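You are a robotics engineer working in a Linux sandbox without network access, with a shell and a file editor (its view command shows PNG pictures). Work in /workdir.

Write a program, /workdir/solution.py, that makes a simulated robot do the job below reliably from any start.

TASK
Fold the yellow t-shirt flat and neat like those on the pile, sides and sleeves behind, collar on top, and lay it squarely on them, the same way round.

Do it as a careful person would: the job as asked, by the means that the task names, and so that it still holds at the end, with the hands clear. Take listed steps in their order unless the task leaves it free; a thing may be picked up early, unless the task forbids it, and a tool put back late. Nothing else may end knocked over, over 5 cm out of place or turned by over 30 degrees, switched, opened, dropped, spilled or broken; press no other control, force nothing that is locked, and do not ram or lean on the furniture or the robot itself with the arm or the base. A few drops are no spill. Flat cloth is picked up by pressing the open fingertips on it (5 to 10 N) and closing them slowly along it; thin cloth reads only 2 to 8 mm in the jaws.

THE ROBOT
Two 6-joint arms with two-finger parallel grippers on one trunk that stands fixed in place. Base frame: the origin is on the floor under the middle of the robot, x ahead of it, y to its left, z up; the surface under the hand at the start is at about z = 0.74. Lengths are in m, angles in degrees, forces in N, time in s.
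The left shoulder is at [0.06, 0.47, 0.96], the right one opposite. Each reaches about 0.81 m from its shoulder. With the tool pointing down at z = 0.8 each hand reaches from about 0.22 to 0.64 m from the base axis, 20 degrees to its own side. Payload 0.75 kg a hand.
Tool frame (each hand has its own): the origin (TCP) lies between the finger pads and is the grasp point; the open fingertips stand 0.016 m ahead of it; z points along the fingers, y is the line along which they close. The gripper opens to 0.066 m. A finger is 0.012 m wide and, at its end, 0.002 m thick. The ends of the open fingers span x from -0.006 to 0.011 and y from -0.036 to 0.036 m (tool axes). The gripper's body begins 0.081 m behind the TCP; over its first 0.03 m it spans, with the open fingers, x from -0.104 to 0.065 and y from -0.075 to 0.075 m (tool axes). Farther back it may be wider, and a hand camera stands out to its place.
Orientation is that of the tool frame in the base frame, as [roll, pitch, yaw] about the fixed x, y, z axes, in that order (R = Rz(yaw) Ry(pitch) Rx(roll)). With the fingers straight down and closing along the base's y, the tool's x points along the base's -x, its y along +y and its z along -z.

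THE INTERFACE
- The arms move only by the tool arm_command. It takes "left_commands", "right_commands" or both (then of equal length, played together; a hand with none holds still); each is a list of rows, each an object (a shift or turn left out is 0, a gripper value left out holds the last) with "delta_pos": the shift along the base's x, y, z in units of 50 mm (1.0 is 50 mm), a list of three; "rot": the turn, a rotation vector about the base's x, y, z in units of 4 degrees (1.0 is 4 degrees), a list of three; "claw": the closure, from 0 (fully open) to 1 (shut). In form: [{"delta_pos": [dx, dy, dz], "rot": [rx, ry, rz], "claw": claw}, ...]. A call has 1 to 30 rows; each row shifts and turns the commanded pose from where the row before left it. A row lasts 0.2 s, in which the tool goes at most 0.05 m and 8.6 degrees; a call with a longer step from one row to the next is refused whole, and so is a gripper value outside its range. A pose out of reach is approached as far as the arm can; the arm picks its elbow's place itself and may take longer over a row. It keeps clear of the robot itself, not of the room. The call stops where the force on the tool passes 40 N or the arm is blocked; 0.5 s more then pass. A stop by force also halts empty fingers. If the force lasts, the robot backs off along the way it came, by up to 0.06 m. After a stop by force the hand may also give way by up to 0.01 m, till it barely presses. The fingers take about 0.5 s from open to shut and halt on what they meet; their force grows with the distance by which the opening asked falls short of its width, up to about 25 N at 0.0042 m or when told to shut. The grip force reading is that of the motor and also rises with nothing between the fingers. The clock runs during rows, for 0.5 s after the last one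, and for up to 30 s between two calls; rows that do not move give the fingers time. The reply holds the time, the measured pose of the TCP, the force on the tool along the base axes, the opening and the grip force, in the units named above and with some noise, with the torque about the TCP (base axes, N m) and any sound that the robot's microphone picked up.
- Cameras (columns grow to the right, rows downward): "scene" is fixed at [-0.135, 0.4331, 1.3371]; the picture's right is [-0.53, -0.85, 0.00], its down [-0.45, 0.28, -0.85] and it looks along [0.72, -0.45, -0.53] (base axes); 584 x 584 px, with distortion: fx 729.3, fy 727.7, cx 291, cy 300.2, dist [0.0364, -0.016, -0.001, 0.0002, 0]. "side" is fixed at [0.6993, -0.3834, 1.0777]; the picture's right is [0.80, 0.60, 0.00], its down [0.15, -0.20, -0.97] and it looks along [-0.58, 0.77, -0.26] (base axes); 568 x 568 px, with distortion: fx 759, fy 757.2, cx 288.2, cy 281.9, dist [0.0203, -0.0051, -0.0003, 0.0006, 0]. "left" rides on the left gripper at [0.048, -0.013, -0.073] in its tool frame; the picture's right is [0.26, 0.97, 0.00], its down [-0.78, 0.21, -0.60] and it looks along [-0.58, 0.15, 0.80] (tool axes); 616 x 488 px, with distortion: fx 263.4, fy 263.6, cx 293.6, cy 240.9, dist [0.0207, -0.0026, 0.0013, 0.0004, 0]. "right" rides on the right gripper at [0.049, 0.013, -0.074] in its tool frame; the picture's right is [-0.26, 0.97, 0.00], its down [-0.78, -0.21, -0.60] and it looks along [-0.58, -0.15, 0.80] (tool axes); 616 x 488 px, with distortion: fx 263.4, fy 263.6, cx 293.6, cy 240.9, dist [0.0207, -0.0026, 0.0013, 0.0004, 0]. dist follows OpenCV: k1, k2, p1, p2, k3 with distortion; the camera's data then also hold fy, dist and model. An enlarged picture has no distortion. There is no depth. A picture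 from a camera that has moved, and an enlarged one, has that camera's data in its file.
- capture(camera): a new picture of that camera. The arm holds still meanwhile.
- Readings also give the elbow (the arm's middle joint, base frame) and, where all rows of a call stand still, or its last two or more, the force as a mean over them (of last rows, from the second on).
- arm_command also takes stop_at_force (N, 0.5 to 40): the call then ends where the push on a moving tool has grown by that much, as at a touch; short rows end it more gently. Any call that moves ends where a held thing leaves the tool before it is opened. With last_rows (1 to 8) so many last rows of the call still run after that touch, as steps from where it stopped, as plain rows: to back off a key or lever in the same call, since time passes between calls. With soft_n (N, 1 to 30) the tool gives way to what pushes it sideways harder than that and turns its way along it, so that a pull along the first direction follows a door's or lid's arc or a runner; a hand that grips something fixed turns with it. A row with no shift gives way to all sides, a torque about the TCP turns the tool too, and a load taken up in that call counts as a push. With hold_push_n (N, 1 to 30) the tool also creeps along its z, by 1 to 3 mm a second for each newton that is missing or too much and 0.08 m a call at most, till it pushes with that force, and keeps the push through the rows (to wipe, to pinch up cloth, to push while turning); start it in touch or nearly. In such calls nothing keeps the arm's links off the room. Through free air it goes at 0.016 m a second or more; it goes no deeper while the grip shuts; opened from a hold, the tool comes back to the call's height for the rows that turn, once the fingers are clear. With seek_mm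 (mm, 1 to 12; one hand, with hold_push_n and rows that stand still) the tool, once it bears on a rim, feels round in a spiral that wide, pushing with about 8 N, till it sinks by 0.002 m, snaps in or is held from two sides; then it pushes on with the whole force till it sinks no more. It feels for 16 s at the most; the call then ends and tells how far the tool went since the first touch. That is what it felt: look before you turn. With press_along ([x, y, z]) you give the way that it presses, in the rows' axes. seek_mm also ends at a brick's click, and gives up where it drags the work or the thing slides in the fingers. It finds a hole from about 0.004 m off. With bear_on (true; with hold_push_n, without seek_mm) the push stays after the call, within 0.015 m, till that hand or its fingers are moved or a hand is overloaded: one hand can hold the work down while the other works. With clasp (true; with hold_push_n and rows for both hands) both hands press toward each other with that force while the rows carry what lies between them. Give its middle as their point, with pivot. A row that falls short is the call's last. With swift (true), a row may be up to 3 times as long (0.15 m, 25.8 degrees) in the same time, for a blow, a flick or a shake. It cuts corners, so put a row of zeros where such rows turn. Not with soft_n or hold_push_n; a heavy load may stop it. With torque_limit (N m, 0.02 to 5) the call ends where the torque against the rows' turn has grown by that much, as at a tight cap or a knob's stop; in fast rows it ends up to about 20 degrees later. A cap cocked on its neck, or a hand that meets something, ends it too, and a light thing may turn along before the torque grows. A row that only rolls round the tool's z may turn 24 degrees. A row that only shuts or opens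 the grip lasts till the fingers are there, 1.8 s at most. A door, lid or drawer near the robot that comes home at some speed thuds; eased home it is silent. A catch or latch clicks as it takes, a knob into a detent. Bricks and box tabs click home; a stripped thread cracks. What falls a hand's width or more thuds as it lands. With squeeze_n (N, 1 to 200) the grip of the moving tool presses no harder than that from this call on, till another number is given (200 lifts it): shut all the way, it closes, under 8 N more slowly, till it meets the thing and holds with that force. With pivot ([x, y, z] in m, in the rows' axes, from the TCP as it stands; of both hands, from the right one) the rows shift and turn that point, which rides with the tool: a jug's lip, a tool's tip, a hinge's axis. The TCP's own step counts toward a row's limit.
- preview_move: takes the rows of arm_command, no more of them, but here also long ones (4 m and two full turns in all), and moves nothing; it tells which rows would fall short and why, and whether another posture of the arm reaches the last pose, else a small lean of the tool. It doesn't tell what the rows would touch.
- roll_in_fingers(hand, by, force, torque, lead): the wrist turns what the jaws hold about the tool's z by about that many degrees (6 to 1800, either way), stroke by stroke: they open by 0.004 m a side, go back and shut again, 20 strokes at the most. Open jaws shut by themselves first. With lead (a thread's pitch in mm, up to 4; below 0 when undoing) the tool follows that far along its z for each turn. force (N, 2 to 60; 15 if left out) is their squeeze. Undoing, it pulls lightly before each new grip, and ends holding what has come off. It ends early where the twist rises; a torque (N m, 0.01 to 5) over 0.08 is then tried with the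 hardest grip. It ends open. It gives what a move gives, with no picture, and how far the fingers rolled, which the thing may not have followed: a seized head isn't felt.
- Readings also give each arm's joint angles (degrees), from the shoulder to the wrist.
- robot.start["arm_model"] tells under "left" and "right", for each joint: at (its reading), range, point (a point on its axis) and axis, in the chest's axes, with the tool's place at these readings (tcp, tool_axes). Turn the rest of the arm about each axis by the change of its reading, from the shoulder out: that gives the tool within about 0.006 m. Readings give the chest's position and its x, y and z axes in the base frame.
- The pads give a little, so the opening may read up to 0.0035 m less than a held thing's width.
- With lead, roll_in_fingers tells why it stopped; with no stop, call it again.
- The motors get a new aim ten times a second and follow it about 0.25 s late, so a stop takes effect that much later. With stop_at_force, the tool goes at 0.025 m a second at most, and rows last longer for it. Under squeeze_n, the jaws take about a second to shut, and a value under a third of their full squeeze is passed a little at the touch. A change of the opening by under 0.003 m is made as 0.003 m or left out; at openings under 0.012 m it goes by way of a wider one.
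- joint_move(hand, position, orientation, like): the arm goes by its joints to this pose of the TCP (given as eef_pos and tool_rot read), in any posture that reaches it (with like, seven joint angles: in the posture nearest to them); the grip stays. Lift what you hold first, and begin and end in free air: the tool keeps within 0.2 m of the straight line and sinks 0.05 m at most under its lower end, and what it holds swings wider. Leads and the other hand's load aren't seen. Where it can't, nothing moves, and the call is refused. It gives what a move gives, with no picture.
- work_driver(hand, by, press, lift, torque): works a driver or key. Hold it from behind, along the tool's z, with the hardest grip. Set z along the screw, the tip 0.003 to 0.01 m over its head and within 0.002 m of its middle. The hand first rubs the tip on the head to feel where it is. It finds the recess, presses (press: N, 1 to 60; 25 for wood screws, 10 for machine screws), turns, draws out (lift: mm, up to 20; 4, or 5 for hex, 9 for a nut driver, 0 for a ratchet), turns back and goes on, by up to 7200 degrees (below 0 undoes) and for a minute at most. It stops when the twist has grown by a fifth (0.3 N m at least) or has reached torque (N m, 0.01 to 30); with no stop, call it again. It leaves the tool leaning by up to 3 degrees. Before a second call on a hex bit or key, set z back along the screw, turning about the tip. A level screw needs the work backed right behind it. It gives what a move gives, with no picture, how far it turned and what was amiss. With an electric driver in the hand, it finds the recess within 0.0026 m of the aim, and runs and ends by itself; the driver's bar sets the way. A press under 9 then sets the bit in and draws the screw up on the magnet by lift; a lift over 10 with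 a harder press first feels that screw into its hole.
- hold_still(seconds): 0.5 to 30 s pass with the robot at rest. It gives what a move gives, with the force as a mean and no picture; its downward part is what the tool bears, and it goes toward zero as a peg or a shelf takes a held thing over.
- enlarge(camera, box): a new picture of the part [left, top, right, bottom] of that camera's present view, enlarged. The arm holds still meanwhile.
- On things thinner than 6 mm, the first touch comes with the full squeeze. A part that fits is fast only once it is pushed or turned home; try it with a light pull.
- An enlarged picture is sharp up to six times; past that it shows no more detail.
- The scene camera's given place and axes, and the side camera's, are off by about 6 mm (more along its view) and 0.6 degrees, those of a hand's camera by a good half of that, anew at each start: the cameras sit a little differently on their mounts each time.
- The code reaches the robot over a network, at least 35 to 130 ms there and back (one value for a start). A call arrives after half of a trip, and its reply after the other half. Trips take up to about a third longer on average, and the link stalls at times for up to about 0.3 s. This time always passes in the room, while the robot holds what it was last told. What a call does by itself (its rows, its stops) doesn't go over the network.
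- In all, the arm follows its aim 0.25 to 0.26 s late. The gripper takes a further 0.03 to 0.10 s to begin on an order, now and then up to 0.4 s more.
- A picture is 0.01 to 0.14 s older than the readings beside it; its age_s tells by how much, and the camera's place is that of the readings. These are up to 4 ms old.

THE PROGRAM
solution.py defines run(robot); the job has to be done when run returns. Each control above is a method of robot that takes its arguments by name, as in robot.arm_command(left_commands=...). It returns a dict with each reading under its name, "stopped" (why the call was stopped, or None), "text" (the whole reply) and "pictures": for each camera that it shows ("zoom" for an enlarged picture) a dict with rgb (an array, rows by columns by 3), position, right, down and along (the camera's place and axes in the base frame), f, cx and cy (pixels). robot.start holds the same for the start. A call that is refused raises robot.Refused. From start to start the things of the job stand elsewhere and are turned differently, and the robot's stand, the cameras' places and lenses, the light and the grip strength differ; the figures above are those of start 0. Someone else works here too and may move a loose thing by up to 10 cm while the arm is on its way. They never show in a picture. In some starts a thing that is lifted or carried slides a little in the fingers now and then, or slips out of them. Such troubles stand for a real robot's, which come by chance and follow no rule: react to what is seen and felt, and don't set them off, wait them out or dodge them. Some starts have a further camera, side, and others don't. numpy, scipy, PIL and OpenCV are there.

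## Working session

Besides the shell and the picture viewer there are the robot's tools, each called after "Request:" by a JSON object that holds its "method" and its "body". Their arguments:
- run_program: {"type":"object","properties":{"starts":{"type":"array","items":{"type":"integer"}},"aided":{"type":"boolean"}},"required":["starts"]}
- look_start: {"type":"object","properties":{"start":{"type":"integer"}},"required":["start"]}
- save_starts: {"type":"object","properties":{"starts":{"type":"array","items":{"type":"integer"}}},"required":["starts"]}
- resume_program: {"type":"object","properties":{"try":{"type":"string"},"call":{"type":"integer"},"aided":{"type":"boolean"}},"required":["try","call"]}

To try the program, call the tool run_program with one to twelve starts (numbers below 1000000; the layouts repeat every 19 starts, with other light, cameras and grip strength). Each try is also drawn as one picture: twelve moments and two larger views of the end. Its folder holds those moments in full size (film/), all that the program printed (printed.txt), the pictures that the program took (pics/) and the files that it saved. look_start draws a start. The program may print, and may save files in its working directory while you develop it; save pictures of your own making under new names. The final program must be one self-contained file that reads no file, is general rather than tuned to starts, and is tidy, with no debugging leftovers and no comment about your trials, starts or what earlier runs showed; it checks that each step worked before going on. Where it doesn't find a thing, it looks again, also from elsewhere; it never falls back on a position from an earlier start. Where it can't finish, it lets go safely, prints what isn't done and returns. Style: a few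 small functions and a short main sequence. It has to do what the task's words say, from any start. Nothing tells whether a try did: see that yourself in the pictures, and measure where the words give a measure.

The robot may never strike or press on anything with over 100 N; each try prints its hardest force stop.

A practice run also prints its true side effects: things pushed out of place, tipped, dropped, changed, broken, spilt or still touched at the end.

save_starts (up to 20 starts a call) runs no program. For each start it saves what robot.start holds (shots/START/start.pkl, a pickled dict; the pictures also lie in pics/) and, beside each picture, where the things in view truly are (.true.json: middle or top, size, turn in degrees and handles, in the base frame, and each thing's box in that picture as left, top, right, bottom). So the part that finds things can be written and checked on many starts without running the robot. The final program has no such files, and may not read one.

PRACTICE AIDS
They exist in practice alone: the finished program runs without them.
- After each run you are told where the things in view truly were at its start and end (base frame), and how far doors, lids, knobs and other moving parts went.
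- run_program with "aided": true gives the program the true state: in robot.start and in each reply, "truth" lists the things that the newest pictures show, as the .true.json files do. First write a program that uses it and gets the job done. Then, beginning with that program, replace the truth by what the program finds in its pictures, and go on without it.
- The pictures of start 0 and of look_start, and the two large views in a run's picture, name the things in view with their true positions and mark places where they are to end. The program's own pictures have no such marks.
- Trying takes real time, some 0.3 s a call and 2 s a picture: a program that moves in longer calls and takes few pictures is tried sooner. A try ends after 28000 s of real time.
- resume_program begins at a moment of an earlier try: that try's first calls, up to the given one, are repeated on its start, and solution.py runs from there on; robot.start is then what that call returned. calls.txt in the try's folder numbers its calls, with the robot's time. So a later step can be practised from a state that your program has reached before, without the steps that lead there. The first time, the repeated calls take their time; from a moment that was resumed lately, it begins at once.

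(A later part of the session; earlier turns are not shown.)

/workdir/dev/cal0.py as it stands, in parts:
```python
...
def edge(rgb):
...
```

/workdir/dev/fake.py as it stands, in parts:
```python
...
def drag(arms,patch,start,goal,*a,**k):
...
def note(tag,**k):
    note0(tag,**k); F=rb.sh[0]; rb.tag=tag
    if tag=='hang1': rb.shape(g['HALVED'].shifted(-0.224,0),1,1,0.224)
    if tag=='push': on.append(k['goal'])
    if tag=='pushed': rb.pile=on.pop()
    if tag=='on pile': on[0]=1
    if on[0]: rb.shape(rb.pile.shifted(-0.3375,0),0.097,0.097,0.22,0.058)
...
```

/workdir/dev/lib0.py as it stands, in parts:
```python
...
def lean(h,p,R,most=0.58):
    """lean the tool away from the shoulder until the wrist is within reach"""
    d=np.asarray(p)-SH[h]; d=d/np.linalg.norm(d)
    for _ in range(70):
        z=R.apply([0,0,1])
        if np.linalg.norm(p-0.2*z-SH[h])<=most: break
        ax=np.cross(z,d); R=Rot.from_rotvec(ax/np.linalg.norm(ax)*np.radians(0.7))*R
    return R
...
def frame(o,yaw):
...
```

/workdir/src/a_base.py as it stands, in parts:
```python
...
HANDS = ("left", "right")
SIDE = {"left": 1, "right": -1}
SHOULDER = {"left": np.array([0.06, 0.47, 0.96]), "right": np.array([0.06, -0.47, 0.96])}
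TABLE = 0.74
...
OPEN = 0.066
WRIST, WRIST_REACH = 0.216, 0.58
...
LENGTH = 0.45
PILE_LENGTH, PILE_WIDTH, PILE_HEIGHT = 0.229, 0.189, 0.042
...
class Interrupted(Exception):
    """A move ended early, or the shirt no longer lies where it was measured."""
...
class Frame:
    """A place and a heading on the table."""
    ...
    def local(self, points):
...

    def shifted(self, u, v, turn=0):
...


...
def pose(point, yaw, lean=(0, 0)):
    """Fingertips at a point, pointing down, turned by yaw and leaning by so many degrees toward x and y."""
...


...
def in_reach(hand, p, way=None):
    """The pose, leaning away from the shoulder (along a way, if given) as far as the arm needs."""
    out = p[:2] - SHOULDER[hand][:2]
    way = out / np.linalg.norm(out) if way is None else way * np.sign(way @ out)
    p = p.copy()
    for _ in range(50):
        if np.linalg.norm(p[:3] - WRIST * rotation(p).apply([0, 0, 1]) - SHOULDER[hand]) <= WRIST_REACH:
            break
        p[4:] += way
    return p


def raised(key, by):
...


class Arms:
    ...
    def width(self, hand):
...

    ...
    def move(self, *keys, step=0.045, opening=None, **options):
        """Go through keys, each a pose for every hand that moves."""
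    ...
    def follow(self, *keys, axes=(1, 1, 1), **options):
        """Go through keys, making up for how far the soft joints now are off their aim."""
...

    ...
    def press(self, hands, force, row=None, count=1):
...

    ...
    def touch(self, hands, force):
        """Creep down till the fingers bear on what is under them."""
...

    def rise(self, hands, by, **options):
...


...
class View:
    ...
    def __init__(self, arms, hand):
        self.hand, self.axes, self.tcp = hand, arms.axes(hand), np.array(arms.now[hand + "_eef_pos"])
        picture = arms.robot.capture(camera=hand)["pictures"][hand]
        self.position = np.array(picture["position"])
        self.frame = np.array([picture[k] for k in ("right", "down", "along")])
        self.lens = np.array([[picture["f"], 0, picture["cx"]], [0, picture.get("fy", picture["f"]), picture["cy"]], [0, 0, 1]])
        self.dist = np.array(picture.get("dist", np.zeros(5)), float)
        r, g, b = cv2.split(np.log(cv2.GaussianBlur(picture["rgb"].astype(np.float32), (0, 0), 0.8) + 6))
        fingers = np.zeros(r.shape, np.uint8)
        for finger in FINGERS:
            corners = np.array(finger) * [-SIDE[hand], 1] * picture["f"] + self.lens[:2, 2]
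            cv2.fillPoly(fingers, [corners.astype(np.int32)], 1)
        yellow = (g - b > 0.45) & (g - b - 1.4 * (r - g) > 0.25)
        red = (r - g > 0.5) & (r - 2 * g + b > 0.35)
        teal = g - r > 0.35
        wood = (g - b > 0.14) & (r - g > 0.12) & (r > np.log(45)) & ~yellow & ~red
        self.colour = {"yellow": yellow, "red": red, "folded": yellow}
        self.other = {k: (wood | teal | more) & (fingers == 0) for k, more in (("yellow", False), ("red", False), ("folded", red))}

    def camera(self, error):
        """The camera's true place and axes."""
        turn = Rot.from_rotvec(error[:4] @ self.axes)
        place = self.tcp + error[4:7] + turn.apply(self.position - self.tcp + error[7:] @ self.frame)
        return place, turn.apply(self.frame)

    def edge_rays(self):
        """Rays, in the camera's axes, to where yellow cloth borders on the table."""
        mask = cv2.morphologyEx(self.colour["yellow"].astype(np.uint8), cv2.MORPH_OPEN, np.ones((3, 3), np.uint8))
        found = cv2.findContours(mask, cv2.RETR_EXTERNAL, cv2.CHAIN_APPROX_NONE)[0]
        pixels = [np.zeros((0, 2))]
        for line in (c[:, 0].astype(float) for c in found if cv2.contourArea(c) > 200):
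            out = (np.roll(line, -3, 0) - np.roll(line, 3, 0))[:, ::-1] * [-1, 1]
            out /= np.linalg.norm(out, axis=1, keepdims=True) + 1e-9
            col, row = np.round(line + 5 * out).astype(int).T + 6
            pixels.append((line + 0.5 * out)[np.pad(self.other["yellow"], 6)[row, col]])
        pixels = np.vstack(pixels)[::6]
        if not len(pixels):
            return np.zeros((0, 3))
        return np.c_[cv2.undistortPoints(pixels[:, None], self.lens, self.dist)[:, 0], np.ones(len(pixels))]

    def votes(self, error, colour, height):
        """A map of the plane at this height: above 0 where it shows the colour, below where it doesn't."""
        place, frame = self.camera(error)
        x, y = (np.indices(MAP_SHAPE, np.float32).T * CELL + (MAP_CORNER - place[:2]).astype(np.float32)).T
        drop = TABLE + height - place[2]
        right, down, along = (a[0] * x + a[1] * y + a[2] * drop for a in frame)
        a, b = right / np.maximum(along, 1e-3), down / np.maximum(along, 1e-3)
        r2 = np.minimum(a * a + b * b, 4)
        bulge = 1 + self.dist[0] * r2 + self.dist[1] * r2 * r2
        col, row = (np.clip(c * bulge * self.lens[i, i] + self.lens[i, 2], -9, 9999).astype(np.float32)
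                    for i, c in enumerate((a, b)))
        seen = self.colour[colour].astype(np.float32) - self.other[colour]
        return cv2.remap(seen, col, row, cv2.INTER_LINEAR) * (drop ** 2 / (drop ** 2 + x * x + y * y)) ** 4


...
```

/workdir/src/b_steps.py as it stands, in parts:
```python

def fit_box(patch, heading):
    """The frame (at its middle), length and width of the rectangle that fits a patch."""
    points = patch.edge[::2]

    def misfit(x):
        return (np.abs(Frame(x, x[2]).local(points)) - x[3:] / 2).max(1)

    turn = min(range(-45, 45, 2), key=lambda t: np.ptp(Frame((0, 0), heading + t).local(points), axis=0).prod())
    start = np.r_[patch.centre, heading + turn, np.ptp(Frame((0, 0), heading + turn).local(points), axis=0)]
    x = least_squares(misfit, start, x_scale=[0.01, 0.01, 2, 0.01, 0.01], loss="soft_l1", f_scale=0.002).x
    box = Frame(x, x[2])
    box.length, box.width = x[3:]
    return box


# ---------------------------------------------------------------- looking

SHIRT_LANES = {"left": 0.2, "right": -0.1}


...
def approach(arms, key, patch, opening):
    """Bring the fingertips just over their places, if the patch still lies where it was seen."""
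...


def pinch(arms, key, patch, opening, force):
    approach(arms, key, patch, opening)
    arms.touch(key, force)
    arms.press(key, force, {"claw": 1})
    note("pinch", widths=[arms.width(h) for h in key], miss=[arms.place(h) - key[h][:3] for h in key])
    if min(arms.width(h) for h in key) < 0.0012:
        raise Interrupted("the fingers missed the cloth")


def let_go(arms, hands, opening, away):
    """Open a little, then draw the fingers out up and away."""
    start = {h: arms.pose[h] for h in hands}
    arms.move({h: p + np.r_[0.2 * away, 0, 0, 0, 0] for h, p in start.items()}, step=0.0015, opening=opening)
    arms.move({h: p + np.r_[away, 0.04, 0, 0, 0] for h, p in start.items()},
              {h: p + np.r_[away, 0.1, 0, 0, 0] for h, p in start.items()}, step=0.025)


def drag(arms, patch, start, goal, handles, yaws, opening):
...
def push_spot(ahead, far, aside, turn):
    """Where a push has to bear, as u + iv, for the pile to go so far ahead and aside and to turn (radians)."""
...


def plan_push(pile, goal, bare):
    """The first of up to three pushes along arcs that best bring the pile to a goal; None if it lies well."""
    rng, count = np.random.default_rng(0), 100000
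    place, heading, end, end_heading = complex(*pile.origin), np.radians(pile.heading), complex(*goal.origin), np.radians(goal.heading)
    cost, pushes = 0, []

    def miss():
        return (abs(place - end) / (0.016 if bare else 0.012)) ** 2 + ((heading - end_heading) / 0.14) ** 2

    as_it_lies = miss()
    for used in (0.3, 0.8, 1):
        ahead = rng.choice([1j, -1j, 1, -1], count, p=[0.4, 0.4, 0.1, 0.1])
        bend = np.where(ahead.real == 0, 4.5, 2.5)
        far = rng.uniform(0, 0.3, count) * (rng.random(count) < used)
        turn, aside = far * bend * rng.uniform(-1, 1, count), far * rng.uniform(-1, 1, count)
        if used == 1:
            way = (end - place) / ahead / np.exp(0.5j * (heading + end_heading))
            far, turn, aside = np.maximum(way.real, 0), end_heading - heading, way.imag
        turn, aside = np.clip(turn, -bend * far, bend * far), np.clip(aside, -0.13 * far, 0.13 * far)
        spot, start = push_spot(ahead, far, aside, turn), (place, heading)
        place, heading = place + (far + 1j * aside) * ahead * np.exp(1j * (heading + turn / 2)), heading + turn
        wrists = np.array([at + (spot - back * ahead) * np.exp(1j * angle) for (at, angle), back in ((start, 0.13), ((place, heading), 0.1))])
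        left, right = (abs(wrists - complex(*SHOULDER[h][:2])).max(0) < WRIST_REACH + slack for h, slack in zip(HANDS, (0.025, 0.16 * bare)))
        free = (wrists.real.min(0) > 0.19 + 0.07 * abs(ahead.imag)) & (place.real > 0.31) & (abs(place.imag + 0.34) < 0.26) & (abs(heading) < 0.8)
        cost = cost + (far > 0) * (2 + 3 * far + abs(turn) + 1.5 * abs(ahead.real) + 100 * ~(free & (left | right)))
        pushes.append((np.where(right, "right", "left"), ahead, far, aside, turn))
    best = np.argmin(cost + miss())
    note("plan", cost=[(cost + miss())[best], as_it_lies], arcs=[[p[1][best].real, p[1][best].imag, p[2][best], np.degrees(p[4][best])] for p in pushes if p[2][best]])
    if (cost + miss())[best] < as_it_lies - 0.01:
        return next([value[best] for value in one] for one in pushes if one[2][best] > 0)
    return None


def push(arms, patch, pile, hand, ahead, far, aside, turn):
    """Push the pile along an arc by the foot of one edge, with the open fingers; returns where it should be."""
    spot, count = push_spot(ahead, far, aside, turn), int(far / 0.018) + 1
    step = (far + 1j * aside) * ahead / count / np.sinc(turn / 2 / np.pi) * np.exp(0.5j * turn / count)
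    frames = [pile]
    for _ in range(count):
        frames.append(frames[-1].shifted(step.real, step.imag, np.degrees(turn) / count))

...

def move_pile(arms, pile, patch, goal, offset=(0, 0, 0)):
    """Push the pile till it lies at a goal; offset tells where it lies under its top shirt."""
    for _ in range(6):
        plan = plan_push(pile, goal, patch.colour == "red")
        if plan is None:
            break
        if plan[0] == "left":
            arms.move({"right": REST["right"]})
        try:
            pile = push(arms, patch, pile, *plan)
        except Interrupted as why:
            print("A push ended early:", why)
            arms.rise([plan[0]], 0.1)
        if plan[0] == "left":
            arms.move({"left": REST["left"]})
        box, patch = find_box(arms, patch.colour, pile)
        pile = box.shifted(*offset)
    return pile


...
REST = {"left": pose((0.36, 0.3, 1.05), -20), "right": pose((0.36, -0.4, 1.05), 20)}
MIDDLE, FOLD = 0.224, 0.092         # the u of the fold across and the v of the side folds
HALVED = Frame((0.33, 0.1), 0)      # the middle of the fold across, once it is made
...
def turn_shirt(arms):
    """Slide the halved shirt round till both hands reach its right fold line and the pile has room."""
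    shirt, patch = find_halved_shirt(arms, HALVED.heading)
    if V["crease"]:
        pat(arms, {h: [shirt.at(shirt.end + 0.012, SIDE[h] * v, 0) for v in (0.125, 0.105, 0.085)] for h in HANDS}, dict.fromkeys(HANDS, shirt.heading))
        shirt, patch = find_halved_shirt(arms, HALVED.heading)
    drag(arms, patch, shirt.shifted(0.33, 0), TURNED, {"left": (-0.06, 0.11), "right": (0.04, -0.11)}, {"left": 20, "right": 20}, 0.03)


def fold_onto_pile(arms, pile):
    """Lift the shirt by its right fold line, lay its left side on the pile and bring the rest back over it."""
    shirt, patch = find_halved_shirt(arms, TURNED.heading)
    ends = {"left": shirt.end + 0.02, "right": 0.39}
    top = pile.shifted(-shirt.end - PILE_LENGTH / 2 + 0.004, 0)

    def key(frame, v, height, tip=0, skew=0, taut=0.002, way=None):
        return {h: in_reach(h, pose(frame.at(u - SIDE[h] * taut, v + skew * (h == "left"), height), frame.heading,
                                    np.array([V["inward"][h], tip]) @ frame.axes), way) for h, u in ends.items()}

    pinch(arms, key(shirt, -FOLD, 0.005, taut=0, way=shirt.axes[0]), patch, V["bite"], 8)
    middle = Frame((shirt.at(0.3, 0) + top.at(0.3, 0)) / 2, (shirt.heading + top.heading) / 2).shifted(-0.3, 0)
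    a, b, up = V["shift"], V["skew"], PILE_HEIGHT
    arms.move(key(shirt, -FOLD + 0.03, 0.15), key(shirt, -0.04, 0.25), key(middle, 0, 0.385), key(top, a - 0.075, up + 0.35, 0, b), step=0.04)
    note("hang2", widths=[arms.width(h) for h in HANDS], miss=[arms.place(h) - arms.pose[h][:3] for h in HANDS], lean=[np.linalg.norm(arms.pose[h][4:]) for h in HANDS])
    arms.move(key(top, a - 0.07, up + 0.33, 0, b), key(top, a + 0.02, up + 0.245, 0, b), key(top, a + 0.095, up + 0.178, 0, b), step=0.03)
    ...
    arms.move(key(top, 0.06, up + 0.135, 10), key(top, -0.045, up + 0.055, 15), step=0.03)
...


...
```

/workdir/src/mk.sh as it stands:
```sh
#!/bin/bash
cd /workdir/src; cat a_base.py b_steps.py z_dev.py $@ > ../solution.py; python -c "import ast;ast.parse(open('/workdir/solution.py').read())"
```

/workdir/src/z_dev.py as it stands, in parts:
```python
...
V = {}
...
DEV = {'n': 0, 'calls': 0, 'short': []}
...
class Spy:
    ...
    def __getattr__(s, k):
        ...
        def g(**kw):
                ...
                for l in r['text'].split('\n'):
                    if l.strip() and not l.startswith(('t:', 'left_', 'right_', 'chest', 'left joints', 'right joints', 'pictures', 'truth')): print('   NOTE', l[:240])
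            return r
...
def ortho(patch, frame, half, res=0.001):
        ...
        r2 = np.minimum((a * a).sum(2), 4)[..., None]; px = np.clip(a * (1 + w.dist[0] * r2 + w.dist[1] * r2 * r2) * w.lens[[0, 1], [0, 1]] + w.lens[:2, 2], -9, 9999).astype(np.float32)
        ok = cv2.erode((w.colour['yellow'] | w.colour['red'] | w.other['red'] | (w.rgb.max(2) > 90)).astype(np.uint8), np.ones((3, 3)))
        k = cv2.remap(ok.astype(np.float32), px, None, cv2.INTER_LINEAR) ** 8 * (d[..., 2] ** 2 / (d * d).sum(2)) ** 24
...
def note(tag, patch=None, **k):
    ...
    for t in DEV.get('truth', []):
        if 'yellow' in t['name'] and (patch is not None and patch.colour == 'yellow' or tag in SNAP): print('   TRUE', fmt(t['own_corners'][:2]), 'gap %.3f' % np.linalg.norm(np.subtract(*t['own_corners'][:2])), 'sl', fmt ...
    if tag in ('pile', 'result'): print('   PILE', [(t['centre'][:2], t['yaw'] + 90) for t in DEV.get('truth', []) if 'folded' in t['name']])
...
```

View /workdir/pics/m.png

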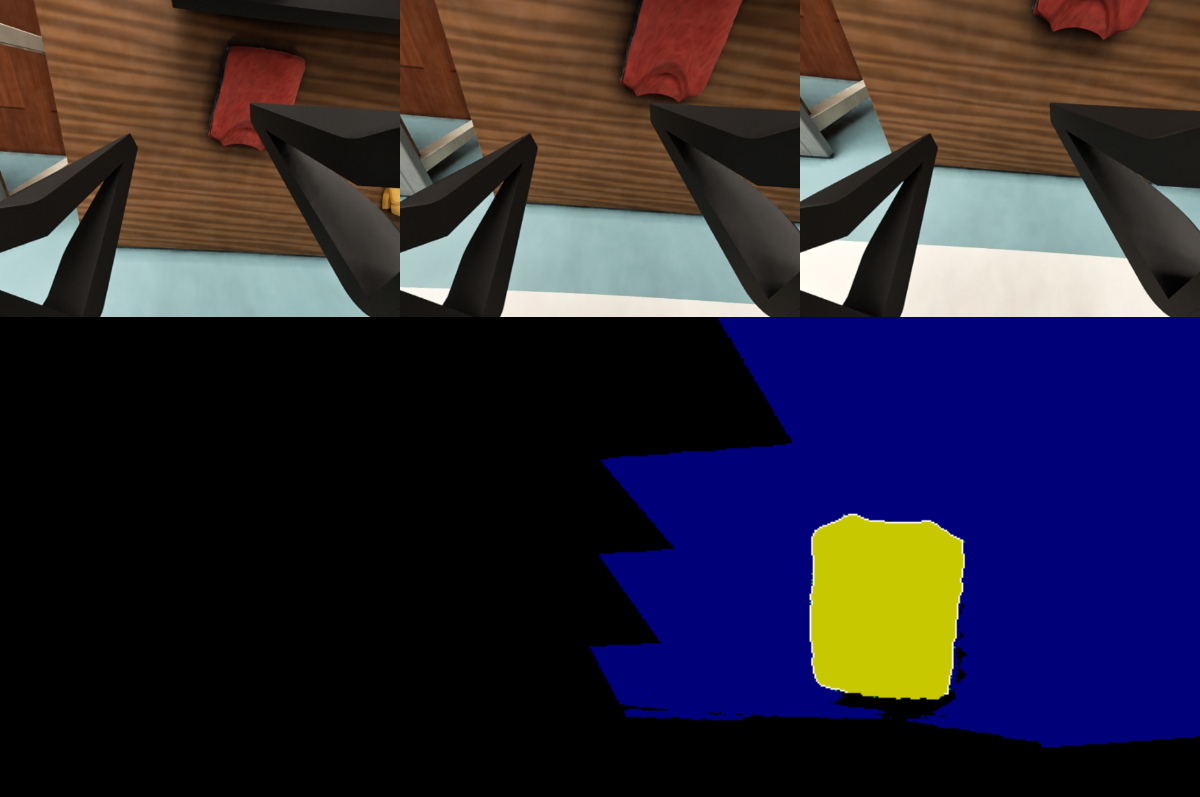

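```bash
cd /workdir; python - <<'E'
s=open('src/a_base.py').read()
a=s.index('        self.colour = {"yellow"'); b=s.index('    def camera(self')
s=s[:a]+'''        table = wood | teal
        signs = {"yellow": (yellow, table, red), "red": (red, table, False), "folded": (yellow, table | red, False)}
        self.seen = {k: np.select([own, (fingers == 1) | unsure, other], [1, 0, -1], -0.05).astype(np.float32)
                     for k, (own, other, unsure) in signs.items()}

'''+s[b:]
s=s.replace('self.colour["yellow"].astype(np.uint8)','(self.seen["yellow"] == 1).astype(np.uint8)')
s=s.replace('np.pad(self.other["yellow"], 6)[row, col]','np.pad(self.seen["yellow"] == -1, 6)[row, col]')
s=s.replace('''        seen = self.colour[colour].astype(np.float32) - self.other[colour]
        return cv2.remap(seen, col''','''        return cv2.remap(self.seen[colour], col''')
s=s.replace("for _ in range(50):\n        if np.linalg.norm(p[:3] - WRIST","for _ in range(70):\n        if np.linalg.norm(p[:3] - WRIST")
open('src/a_base.py','w').write(s)

s=open('src/z_dev.py').read()
s=s.replace("(w.colour['yellow'] | w.colour['red'] | w.other['red'] | (w.rgb.max(2) > 90))","((abs(w.seen['folded']) == 1) | (w.rgb.max(2) > 90))")
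s=s.replace("'pictures', 'truth'))","'pictures', 'truth', 'stops so far'))").replace("l[:240])","l.split(' (the readings')[0][:160], '#%d' % DEV['calls'], [np.round(r[h + '_eef_pos'], 3).tolist() for h in HANDS if h + '_commands' in kw])")
s=s.replace("patch.colour == 'yellow' or","patch.colour != 'red' or")
open('src/z_dev.py','w').write(s)

s=open('src/b_steps.py').read()
a=s.index('def fit_box'); b=s.index('# ---------------------------------------------------------------- looking')
s=s[:a]+'''def fit_box(patch, heading):
    """The frame (at its middle), length and width of the rectangle round a patch, square to its sides."""
    points = patch.edge[::2]

    def misfit(x):
        return (np.abs(Frame(x, x[2]).local(points)) - x[3:] / 2).max(1)

    def bounds(heading):
        low, high = np.percentile(Frame((0, 0), heading).local(patch.edge), [0.5, 99.5], axis=0)
        return np.r_[Frame((0, 0), heading).at(*(low + high) / 2)[:2], heading, high - low]

    x = min((bounds(heading + turn) for turn in range(-45, 45, 2)), key=lambda x: x[3] * x[4])
    x = bounds(least_squares(misfit, x, x_scale=[0.01, 0.01, 2, 0.01, 0.01], loss="cauchy", f_scale=0.003).x[2])
    box = Frame(x, x[2])
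    box.length, box.width = x[3:]
    return box


'''+s[b:]
a=s.index('def pinch'); b=s.index('def let_go')
s=s[:a]+'''def pinch(arms, key, patch, opening, force):
    """Press the open fingertips on the cloth and shut them; a hand that comes up empty tries again."""
    approach(arms, key, patch, opening)
    empty = list(key)
    for more in (0, 2, 4):
        arms.touch(empty, force + more)
        arms.press(empty, force + more, {"claw": 1})
        note("pinch", widths=[arms.width(h) for h in key], miss=[arms.place(h) - key[h][:3] for h in key])
        empty = [h for h in key if arms.width(h) < 0.0012]
        if not empty:
            return
        arms.rise(empty, 0.025)
        arms.move(*[raised({h: key[h] for h in empty}, by) for by in (0.025, 0.025, 0.012)], opening=opening + 0.005)
    raise Interrupted("the fingers missed the cloth")


'''+s[b:]
a=s.index('def plan_push'); b=s.index('def move_pile')
s=s[:a]+'''def plan_push(pile, goal, bare):
    """The first of up to three pushes along arcs that best bring the pile to a goal; None if it lies well."""
    rng, count = np.random.default_rng(0), 100000
    place, heading, end, end_heading = complex(*pile.origin), np.radians(pile.heading), complex(*goal.origin), np.radians(goal.heading)
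    cost, pushes = 0, []

    def miss():
        return (abs(place - end) / 0.013) ** 2 + ((heading - end_heading) / 0.14) ** 2

    def wrists(lean):
        back = WRIST * np.sin(np.radians(lean))
        return np.array([at + (spot - (back + gap) * ahead) * np.exp(1j * angle) for at, angle, gap in (start + (0.04,), (place, heading, 0))])

    as_it_lies = miss()
    for used in (0.4, 0.8, 1):
        ahead = rng.choice([1j, -1j, 1, -1], count, p=[0.4, 0.4, 0.1, 0.1])
        bend = np.where(ahead.real == 0, 4.5, 2.5)
        far = rng.uniform(0.03, 0.3, count) * (rng.random(count) < used)
        turn, aside = far * bend * rng.uniform(-1, 1, count), far * rng.uniform(-1, 1, count)
        if used == 1:
            way = (end - place) / ahead / np.exp(0.5j * (heading + end_heading))
            far, turn, aside = np.clip(way.real, 0, 0.3), end_heading - heading, way.imag
        turn, aside = np.clip(turn, -bend * far, bend * far), np.clip(aside, -0.13 * far, 0.13 * far)
        spot, start = push_spot(ahead, far, aside, turn), (place, heading)
        place, heading = place + (far + 1j * aside) * ahead * np.exp(1j * (heading + turn / 2)), heading + turn
        left, right = (abs(wrists(lean) - complex(*SHOULDER[h][:2])).max(0) < WRIST_REACH for h, lean in zip(HANDS, (36, -10 if bare else V["lean"])))
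        free = (wrists(25).real.min(0) > 0.18 + 0.07 * abs(ahead.imag)) & (place.real > 0.31) & (abs(place.imag + 0.34) < 0.26) & (abs(heading) < 0.8)
        cost = cost + (far > 0) * (2 + 3 * far + abs(turn) + 1.5 * abs(ahead.real) + 1e6 * ~(free & (left | right)))
        pushes.append((np.where(right, "right", "left"), ahead, far, aside, turn))
    best = np.argmin(cost + miss())
    note("plan", cost=[(cost + miss())[best], as_it_lies], arcs=[[p[1][best].real, p[1][best].imag, p[2][best], np.degrees(p[4][best])] for p in pushes if p[2][best]])
    if (cost + miss())[best] < as_it_lies - 0.01:
        return next([value[best] for value in one] for one in pushes if one[2][best] > 0)
    return None


def push(arms, patch, pile, hand, ahead, far, aside, turn):
    """Push the pile along an arc by the foot of one edge, with the open fingers; returns where it should be."""
    spot, count = push_spot(ahead, far, aside, turn), int(far / 0.015) + 1
    step = (far + 1j * aside) * ahead / count / np.sinc(turn / 2 / np.pi) * np.exp(0.5j * turn / count)
    frames = [pile]
    for _ in range(count):
        frames.append(frames[-1].shifted(step.real, step.imag, np.degrees(turn) / count))

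    def key(frame, gap, height=0.006):
        at, yaw = spot - gap * ahead, frame.heading + 90 * ahead.imag
        way = np.array([ahead.real, ahead.imag]) @ frame.axes
        return {hand: in_reach(hand, pose(frame.at(at.real, at.imag, height), yaw, V["lean"] * way), way)}

    note("push", hand=SIDE[hand], ahead=[ahead.real, ahead.imag], far=far, aside=aside, turn=np.degrees(turn), goal=frames[-1])
    approach(arms, key(pile, 0.04), patch, OPEN)
    glide = []
    for gap in (0.025, 0.012):
        arms.follow(key(pile, gap), axes=(0, 0, 1))
        glide.append(1000 * (arms.place(hand)[2] - TABLE))
    note("runup", z=np.round(glide), lean=np.linalg.norm(arms.pose[hand][4:]))
    heights = 0.006 + V["ramp"] * np.interp(np.linspace(0, far, count + 1), [0, 0.025, 0.2], [0.001, 0.005, 0.009])
    arms.follow(*[key(frame, 0, height) for frame, height in zip(frames, heights)], axes=(0, 0, 1), **V["stop"])
    note("pushed", miss=arms.place(hand) - key(frames[-1], 0, 0)[hand][:3], f=np.round(arms.now[hand + "_wrist_force"]))
    arms.follow(key(frames[-1], 0.035, 0.012), key(frames[-1], 0.04, 0.12), axes=(0, 0, 1))
    return frames[-1]


'''+s[b:]
s=s.replace("for _ in range(6):\n        plan","for _ in range(7):\n        plan")
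s=s.replace("MIDDLE, FOLD = 0.224, 0.092","MIDDLE, FOLD = 0.214, 0.092")
s=s.replace('"right": 0.39}','"right": min(0.39, 2 * shirt.end - 0.03)}')
s=s.replace("top = pile.shifted(-shirt.end - PILE_LENGTH / 2 + 0.004, 0)","top = pile.shifted(-(shirt.end + LENGTH) / 2, 0)")
s=s.replace("-0.078","-0.075")
a=s.index('    if V["crease"]'); b=s.index('    drag(arms, patch, shirt.shifted(0.33')
s=s[:a]+s[b:]
open('src/b_steps.py','w').write(s)
E
cat > src/v1.py <<'E'
def variants(n):
    S=[2,7,8,11,13,15,18,0,4,5,10,17]; i=S.index(n) if n in S else 0
    lean,ramp,stop=[(12,1,0),(22,1,0),(22,1,0),(12,0,0),(22,1,20),(12,1,0),(22,1,0),(12,1,20),(12,0,0),(22,1,20),(12,1,0),(12,1,20)][i]
    return dict(lean=lean,ramp=ramp,stop={'stop_at_force':stop} if stop else {},pat=i%2==1,bite=0.05,shift=0.027,skew=0.015,y=-0.12,inward={'left':14,'right':-6})
SNAP=('hang2','turn2','on pile')
E
src/mk.sh v1.py; cd dev; sed -i "s/0.224,0),1,1,0.224/0.21,0),1,1,0.21/" fake.py; cat > allfake.sh <<'E'
cd /workdir/dev; for n in ${@:-0 1 2 3 4 5 6 7 8 9 10 11 12 13 14 15 16 17 18}; do SING=1 python fake.py $n > /tmp/o.txt 2>&1; echo $n $(grep -c IK /tmp/o.txt) $(grep -c SING /tmp/o.txt) $(grep -E "EXC|home|Error" /tmp/o.txt) $(grep -E " push:| on pile" /tmp/fk/log.txt | sed -E 's/.*on pile.*/|/; s/.*hand=(-?1).0 ahead=\[(-?[01]).0,(-?[01]).0\] far=(....).*turn=(-?[0-9]+).*/h\1(\2,\3)\4\/\5/; s/h-1/R/; s/h1/L/; s/-0,/0,/; s/,-0/,0/'); done
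E
bash allfake.sh 2 7 8 11 13 15 18 0 4 5 10 17
```

```text
2 0 0 home miss [-0.001 0.001] 0 R(0,1)0.21/-10 R(0,1)0.22/-15 | L(0,-1)0.15/25 R(0,-1)0.29/0
7 0 0 home miss [-0.001 0. ] 0 R(0,1)0.20/-24 | L(0,-1)0.09/14 R(0,-1)0.10/9
8 0 2 home miss [-0.001 0. ] 0 R(0,1)0.25/-51 | L(0,-1)0.10/12 R(0,-1)0.15/38
11 0 0 home miss [-0.001 0. ] 0 R(0,1)0.18/-31 | L(0,-1)0.12/30 R(0,-1)0.06/0
13 0 0 home miss [-0.003 0.001] 0 R(0,1)0.22/19 R(0,1)0.11/-29 | L(0,-1)0.12/29 R(0,-1)0.21/-20
15 0 0 home miss [-0.005 0.005] 4 R(0,1)0.26/19 R(0,1)0.12/-32 | L(0,-1)0.11/28 R(0,-1)0.27/-12
18 0 0 home miss [-0.001 0.005] 0 R(0,-1)0.11/23 R(0,1)0.18/22 R(0,1)0.15/-40 | L(0,-1)0.10/25 R(0,-1)0.09/-8 R(0,1)0.03/-7 R(1,0)0.15/-13
0 0 0 home miss [-0.006 0.001] 0 R(-1,0)0.09/-0 R(0,1)0.22/-17 | L(0,-1)0.10/23 R(0,-1)0.29/2 R(0,1)0.14/-8
4 0 0 home miss [-0.002 0. ] 0 R(0,1)0.23/-38 | L(0,-1)0.10/26 R(0,-1)0.13/11
5 0 0 home miss [-0.003 0. ] 0 R(0,1)0.27/-0 R(0,1)0.11/-29 | L(0,-1)0.11/29 R(0,-1)0.27/-0
10 0 0 home miss [-0.001 0.001] 0 R(0,1)0.28/-23 | L(0,-1)0.07/8 R(0,-1)0.20/15
17 0 0 home miss [-0.005 -0.001] 0 R(0,1)0.17/-4 R(0,1)0.11/-28 | L(0,-1)0.11/29 R(0,-1)0.16/4
```

Request:
{"method": "run_program", "body": {"starts": [2,7,8,11,13,15,18,0,4,5,10,17], "aided": true}}

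```text
start 2: the program ran to its end; ended at 178 s after 149 calls; force stops 0; side effects: vt pile was pushed out of place; picture: runs/029_start2/film.png
truly, at the start (base frame, m): yellow t-shirt middle [0.457, -0.081, 0.742], its own corners (two of the hem, then the upper outer ends) [[0.254, 0.119, 0.742], [0.203, -0.21, 0.742], [0.532, -0.348, 0.743], [0.609, 0.151, 0.743]], the middle of its top edge [0.658, -0.112, 0.742], 100% lying open; folded red t-shirt middle [0.335, -0.563, 0.771], turned -84.0 degrees; folded teal t-shirt middle [0.335, -0.556, 0.75], turned -86.0 degrees
truly, at the end (base frame, m): yellow t-shirt middle [0.346, -0.569, 0.786], its own corners (two of the hem, then the upper outer ends) [[0.452, -0.528, 0.78], [0.423, -0.588, 0.773], [0.35, -0.527, 0.797], [0.414, -0.582, 0.772]], the middle of its top edge [0.46, -0.579, 0.774], 29% lying open; folded teal t-shirt middle [0.358, -0.415, 0.75], turned -92.0 degrees; folded red t-shirt middle [0.354, -0.557, 0.764], turned -86.0 degrees

start 7: the program ran to its end; ended at 180 s after 146 calls; force stops 0; side effects: none; picture: runs/029_start7/film.png
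truly, at the start (base frame, m): yellow t-shirt middle [0.467, 0.076, 0.742], its own corners (two of the hem, then the upper outer ends) [[0.277, 0.289, 0.742], [0.205, -0.036, 0.742], [0.524, -0.196, 0.743], [0.634, 0.297, 0.743]], the middle of its top edge [0.665, 0.031, 0.742], 100% lying open; folded red t-shirt middle [0.358, -0.32, 0.771], turned -85.0 degrees; folded teal t-shirt middle [0.358, -0.315, 0.75], turned -88.0 degrees
truly, at the end (base frame, m): yellow t-shirt middle [0.341, -0.315, 0.793], its own corners (two of the hem, then the upper outer ends) [[0.438, -0.282, 0.783], [0.439, -0.344, 0.783], [0.362, -0.278, 0.791], [0.37, -0.332, 0.782]], the middle of its top edge [0.454, -0.314, 0.788], 29% lying open; folded red t-shirt middle [0.361, -0.315, 0.771], turned -87.0 degrees; folded teal t-shirt middle [0.361, -0.311, 0.75], turned -87.0 degrees

start 8: the program ran to its end; ended at 191 s after 172 calls; force stops 7, the hardest at 49 N; side effects: vt pile was pushed out of place; vt shirt is still touched; picture: runs/029_start8/film.png
truly, at the start (base frame, m): yellow t-shirt middle [0.465, 0.096, 0.742], its own corners (two of the hem, then the upper outer ends) [[0.242, 0.273, 0.742], [0.226, -0.059, 0.742], [0.567, -0.162, 0.743], [0.592, 0.342, 0.743]], the middle of its top edge [0.668, 0.086, 0.742], 100% lying open; folded red t-shirt middle [0.384, -0.378, 0.771], turned -58.0 degrees; folded teal t-shirt middle [0.379, -0.379, 0.75], turned -61.0 degrees
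truly, at the end (base frame, m): yellow t-shirt middle [0.381, -0.155, 1.012], its own corners (two of the hem, then the upper outer ends) [[0.45, -0.224, 0.879], [0.46, -0.215, 1.054], [0.386, -0.201, 0.99], [0.393, -0.164, 0.797]], the middle of its top edge [0.477, -0.204, 1.046], 10% lying open; folded red t-shirt middle [0.356, -0.255, 0.771], turned -88.0 degrees; folded teal t-shirt middle [0.353, -0.254, 0.75], turned -88.0 degrees
EXC Interrupted('a pose was out of reach')

start 11: the program ran to its end; ended at 203 s after 176 calls; force stops 1, the hardest at 40 N; side effects: none; picture: runs/029_start11/film.png
truly, at the start (base frame, m): yellow t-shirt middle [0.497, 0.162, 0.742], its own corners (two of the hem, then the upper outer ends) [[0.273, 0.337, 0.742], [0.259, 0.005, 0.742], [0.602, -0.095, 0.743], [0.622, 0.409, 0.743]], the middle of its top edge [0.7, 0.153, 0.742], 100% lying open; folded red t-shirt middle [0.43, -0.306, 0.771], turned -72.0 degrees; folded teal t-shirt middle [0.428, -0.3, 0.75], turned -75.0 degrees
truly, at the end (base frame, m): yellow t-shirt middle [0.412, -0.29, 0.793], its own corners (two of the hem, then the upper outer ends) [[0.493, -0.242, 0.783], [0.508, -0.288, 0.783], [0.429, -0.239, 0.791], [0.442, -0.29, 0.783]], the middle of its top edge [0.519, -0.252, 0.783], 29% lying open; folded red t-shirt middle [0.431, -0.289, 0.771], turned -74.0 degrees; folded teal t-shirt middle [0.435, -0.282, 0.75], turned -75.0 degrees

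start 13: the program ran to its end; ended at 218 s after 166 calls; force stops 0; side effects: none; picture: runs/029_start13/film.png
truly, at the start (base frame, m): yellow t-shirt middle [0.442, -0.027, 0.742], its own corners (two of the hem, then the upper outer ends) [[0.217, 0.148, 0.742], [0.204, -0.185, 0.742], [0.547, -0.284, 0.743], [0.567, 0.22, 0.743]], the middle of its top edge [0.645, -0.035, 0.742], 100% lying open; folded red t-shirt middle [0.425, -0.459, 0.771], turned -99.0 degrees; folded teal t-shirt middle [0.423, -0.46, 0.75], turned -102.0 degrees
truly, at the end (base frame, m): yellow t-shirt middle [0.408, -0.452, 0.792], its own corners (two of the hem, then the upper outer ends) [[0.496, -0.418, 0.783], [0.485, -0.495, 0.783], [0.434, -0.423, 0.787], [0.443, -0.464, 0.783]], the middle of its top edge [0.527, -0.481, 0.783], 32% lying open; folded red t-shirt middle [0.427, -0.459, 0.771], turned -99.0 degrees; folded teal t-shirt middle [0.427, -0.457, 0.75], turned -100.0 degrees

start 15: the program ran to its end; ended at 213 s after 176 calls; force stops 0; side effects: none; picture: runs/029_start15/film.png
truly, at the start (base frame, m): yellow t-shirt middle [0.47, -0.056, 0.742], its own corners (two of the hem, then the upper outer ends) [[0.194, 0.017, 0.742], [0.313, -0.294, 0.742], [0.667, -0.251, 0.743], [0.486, 0.221, 0.743]], the middle of its top edge [0.659, 0.017, 0.742], 100% lying open; folded red t-shirt middle [0.5, -0.512, 0.771], turned -97.0 degrees; folded teal t-shirt middle [0.498, -0.514, 0.75], turned -99.0 degrees
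truly, at the end (base frame, m): yellow t-shirt middle [0.464, -0.512, 0.793], its own corners (two of the hem, then the upper outer ends) [[0.563, -0.504, 0.783], [0.543, -0.546, 0.789], [0.476, -0.465, 0.791], [0.523, -0.522, 0.782]], the middle of its top edge [0.576, -0.526, 0.783], 27% lying open; folded red t-shirt middle [0.482, -0.509, 0.771], turned -94.0 degrees; folded teal t-shirt middle [0.481, -0.496, 0.75], turned -95.0 degrees

start 18: the program ran to its end; ended at 326 s after 269 calls; force stops 7, the hardest at 40 N; side effects: vt pile was pushed out of place; picture: runs/029_start18/film.png
truly, at the start (base frame, m): yellow t-shirt middle [0.468, 0.099, 0.742], its own corners (two of the hem, then the upper outer ends) [[0.227, 0.251, 0.742], [0.248, -0.081, 0.742], [0.598, -0.145, 0.743], [0.566, 0.358, 0.743]], the middle of its top edge [0.671, 0.112, 0.742], 100% lying open
truly, at the end (base frame, m): yellow t-shirt middle [0.402, -0.154, 0.793], its own corners (two of the hem, then the upper outer ends) [[0.491, -0.141, 0.783], [0.489, -0.199, 0.783], [0.433, -0.133, 0.79], [0.447, -0.192, 0.783]], the middle of its top edge [0.518, -0.172, 0.783], 30% lying open; folded red t-shirt middle [0.42, -0.158, 0.771], turned -97.0 degrees; folded teal t-shirt middle [0.425, -0.163, 0.75], turned -97.0 degrees

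start 0: the program ran to its end; ended at 251 s after 191 calls; force stops 0; side effects: none; picture: runs/029_start0/film.png
truly, at the start (base frame, m): yellow t-shirt middle [0.449, 0.121, 0.742], its own corners (two of the hem, then the upper outer ends) [[0.229, 0.302, 0.742], [0.207, -0.03, 0.742], [0.547, -0.139, 0.743], [0.58, 0.365, 0.743]], the middle of its top edge [0.652, 0.107, 0.742], 100% lying open
truly, at the end (base frame, m): yellow t-shirt middle [0.494, -0.368, 0.791], its own corners (two of the hem, then the upper outer ends) [[0.584, -0.332, 0.783], [0.6, -0.404, 0.783], [0.537, -0.328, 0.79], [0.521, -0.383, 0.783]], the middle of its top edge [0.605, -0.38, 0.792], 30% lying open; folded red t-shirt middle [0.515, -0.373, 0.771], turned -94.0 degrees; folded teal t-shirt middle [0.518, -0.367, 0.75], turned -94.0 degrees

start 4: the program ran to its end; ended at 213 s after 182 calls; force stops 1, the hardest at 40 N; side effects: none; picture: runs/029_start4/film.png
truly, at the start (base frame, m): yellow t-shirt middle [0.452, 0.077, 0.742], its own corners (two of the hem, then the upper outer ends) [[0.234, 0.26, 0.742], [0.209, -0.072, 0.742], [0.548, -0.184, 0.743], [0.585, 0.32, 0.743]], the middle of its top edge [0.654, 0.061, 0.742], 100% lying open
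truly, at the end (base frame, m): yellow t-shirt middle [0.497, -0.343, 0.794], its own corners (two of the hem, then the upper outer ends) [[0.573, -0.287, 0.789], [0.575, -0.345, 0.79], [0.511, -0.303, 0.791], [0.56, -0.334, 0.783]], the middle of its top edge [0.606, -0.295, 0.783], 30% lying open; folded red t-shirt middle [0.512, -0.334, 0.771], turned -64.0 degrees; folded teal t-shirt middle [0.512, -0.337, 0.75], turned -65.0 degrees

start 5: the program ran to its end; ended at 244 s after 174 calls; force stops 0; side effects: vt pile was pushed out of place; picture: runs/029_start5/film.png
truly, at the start (base frame, m): yellow t-shirt middle [0.461, -0.064, 0.742], its own corners (two of the hem, then the upper outer ends) [[0.253, 0.131, 0.742], [0.21, -0.199, 0.742], [0.542, -0.329, 0.743], [0.607, 0.171, 0.743]], the middle of its top edge [0.662, -0.09, 0.742], 100% lying open
truly, at the end (base frame, m): yellow t-shirt middle [0.51, -0.507, 0.791], its own corners (two of the hem, then the upper outer ends) [[0.594, -0.469, 0.783], [0.596, -0.509, 0.783], [0.526, -0.458, 0.791], [0.548, -0.519, 0.783]], the middle of its top edge [0.627, -0.484, 0.783], 30% lying open; folded teal t-shirt middle [0.524, -0.408, 0.75], turned -83.0 degrees; folded red t-shirt middle [0.539, -0.489, 0.771], turned -82.0 degrees

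start 10: the program ran to its end; ended at 164 s after 138 calls; force stops 0; side effects: none; picture: runs/029_start10/film.png
truly, at the start (base frame, m): yellow t-shirt middle [0.424, 0.115, 0.742], its own corners (two of the hem, then the upper outer ends) [[0.181, 0.265, 0.742], [0.205, -0.067, 0.742], [0.557, -0.128, 0.743], [0.521, 0.375, 0.743]], the middle of its top edge [0.627, 0.13, 0.742], 100% lying open; folded red t-shirt middle [0.33, -0.399, 0.771], turned -86.0 degrees; folded teal t-shirt middle [0.331, -0.394, 0.75], turned -89.0 degrees
truly, at the end (base frame, m): yellow t-shirt middle [0.319, -0.405, 0.793], its own corners (two of the hem, then the upper outer ends) [[0.43, -0.365, 0.783], [0.422, -0.443, 0.784], [0.308, -0.375, 0.791], [0.372, -0.413, 0.782]], the middle of its top edge [0.428, -0.41, 0.789], 30% lying open; folded red t-shirt middle [0.336, -0.404, 0.771], turned -90.0 degrees; folded teal t-shirt middle [0.341, -0.367, 0.75], turned -89.0 degrees

start 17: the program ran to its end; ended at 337 s after 235 calls; force stops 0; side effects: none; picture: runs/029_start17/film.png
truly, at the start (base frame, m): yellow t-shirt middle [0.469, 0.026, 0.742], its own corners (two of the hem, then the upper outer ends) [[0.316, 0.268, 0.742], [0.192, -0.041, 0.742], [0.48, -0.25, 0.743], [0.67, 0.217, 0.743]], the middle of its top edge [0.657, -0.05, 0.742], 100% lying open; folded red t-shirt middle [0.502, -0.394, 0.771], turned -76.0 degrees; folded teal t-shirt middle [0.501, -0.385, 0.75], turned -79.0 degrees
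truly, at the end (base frame, m): yellow t-shirt middle [0.476, -0.395, 0.791], its own corners (two of the hem, then the upper outer ends) [[0.559, -0.347, 0.783], [0.571, -0.388, 0.783], [0.51, -0.367, 0.797], [0.497, -0.399, 0.783]], the middle of its top edge [0.582, -0.355, 0.784], 30% lying open; folded red t-shirt middle [0.506, -0.384, 0.771], turned -78.0 degrees; folded teal t-shirt middle [0.503, -0.376, 0.75], turned -78.0 degrees
```

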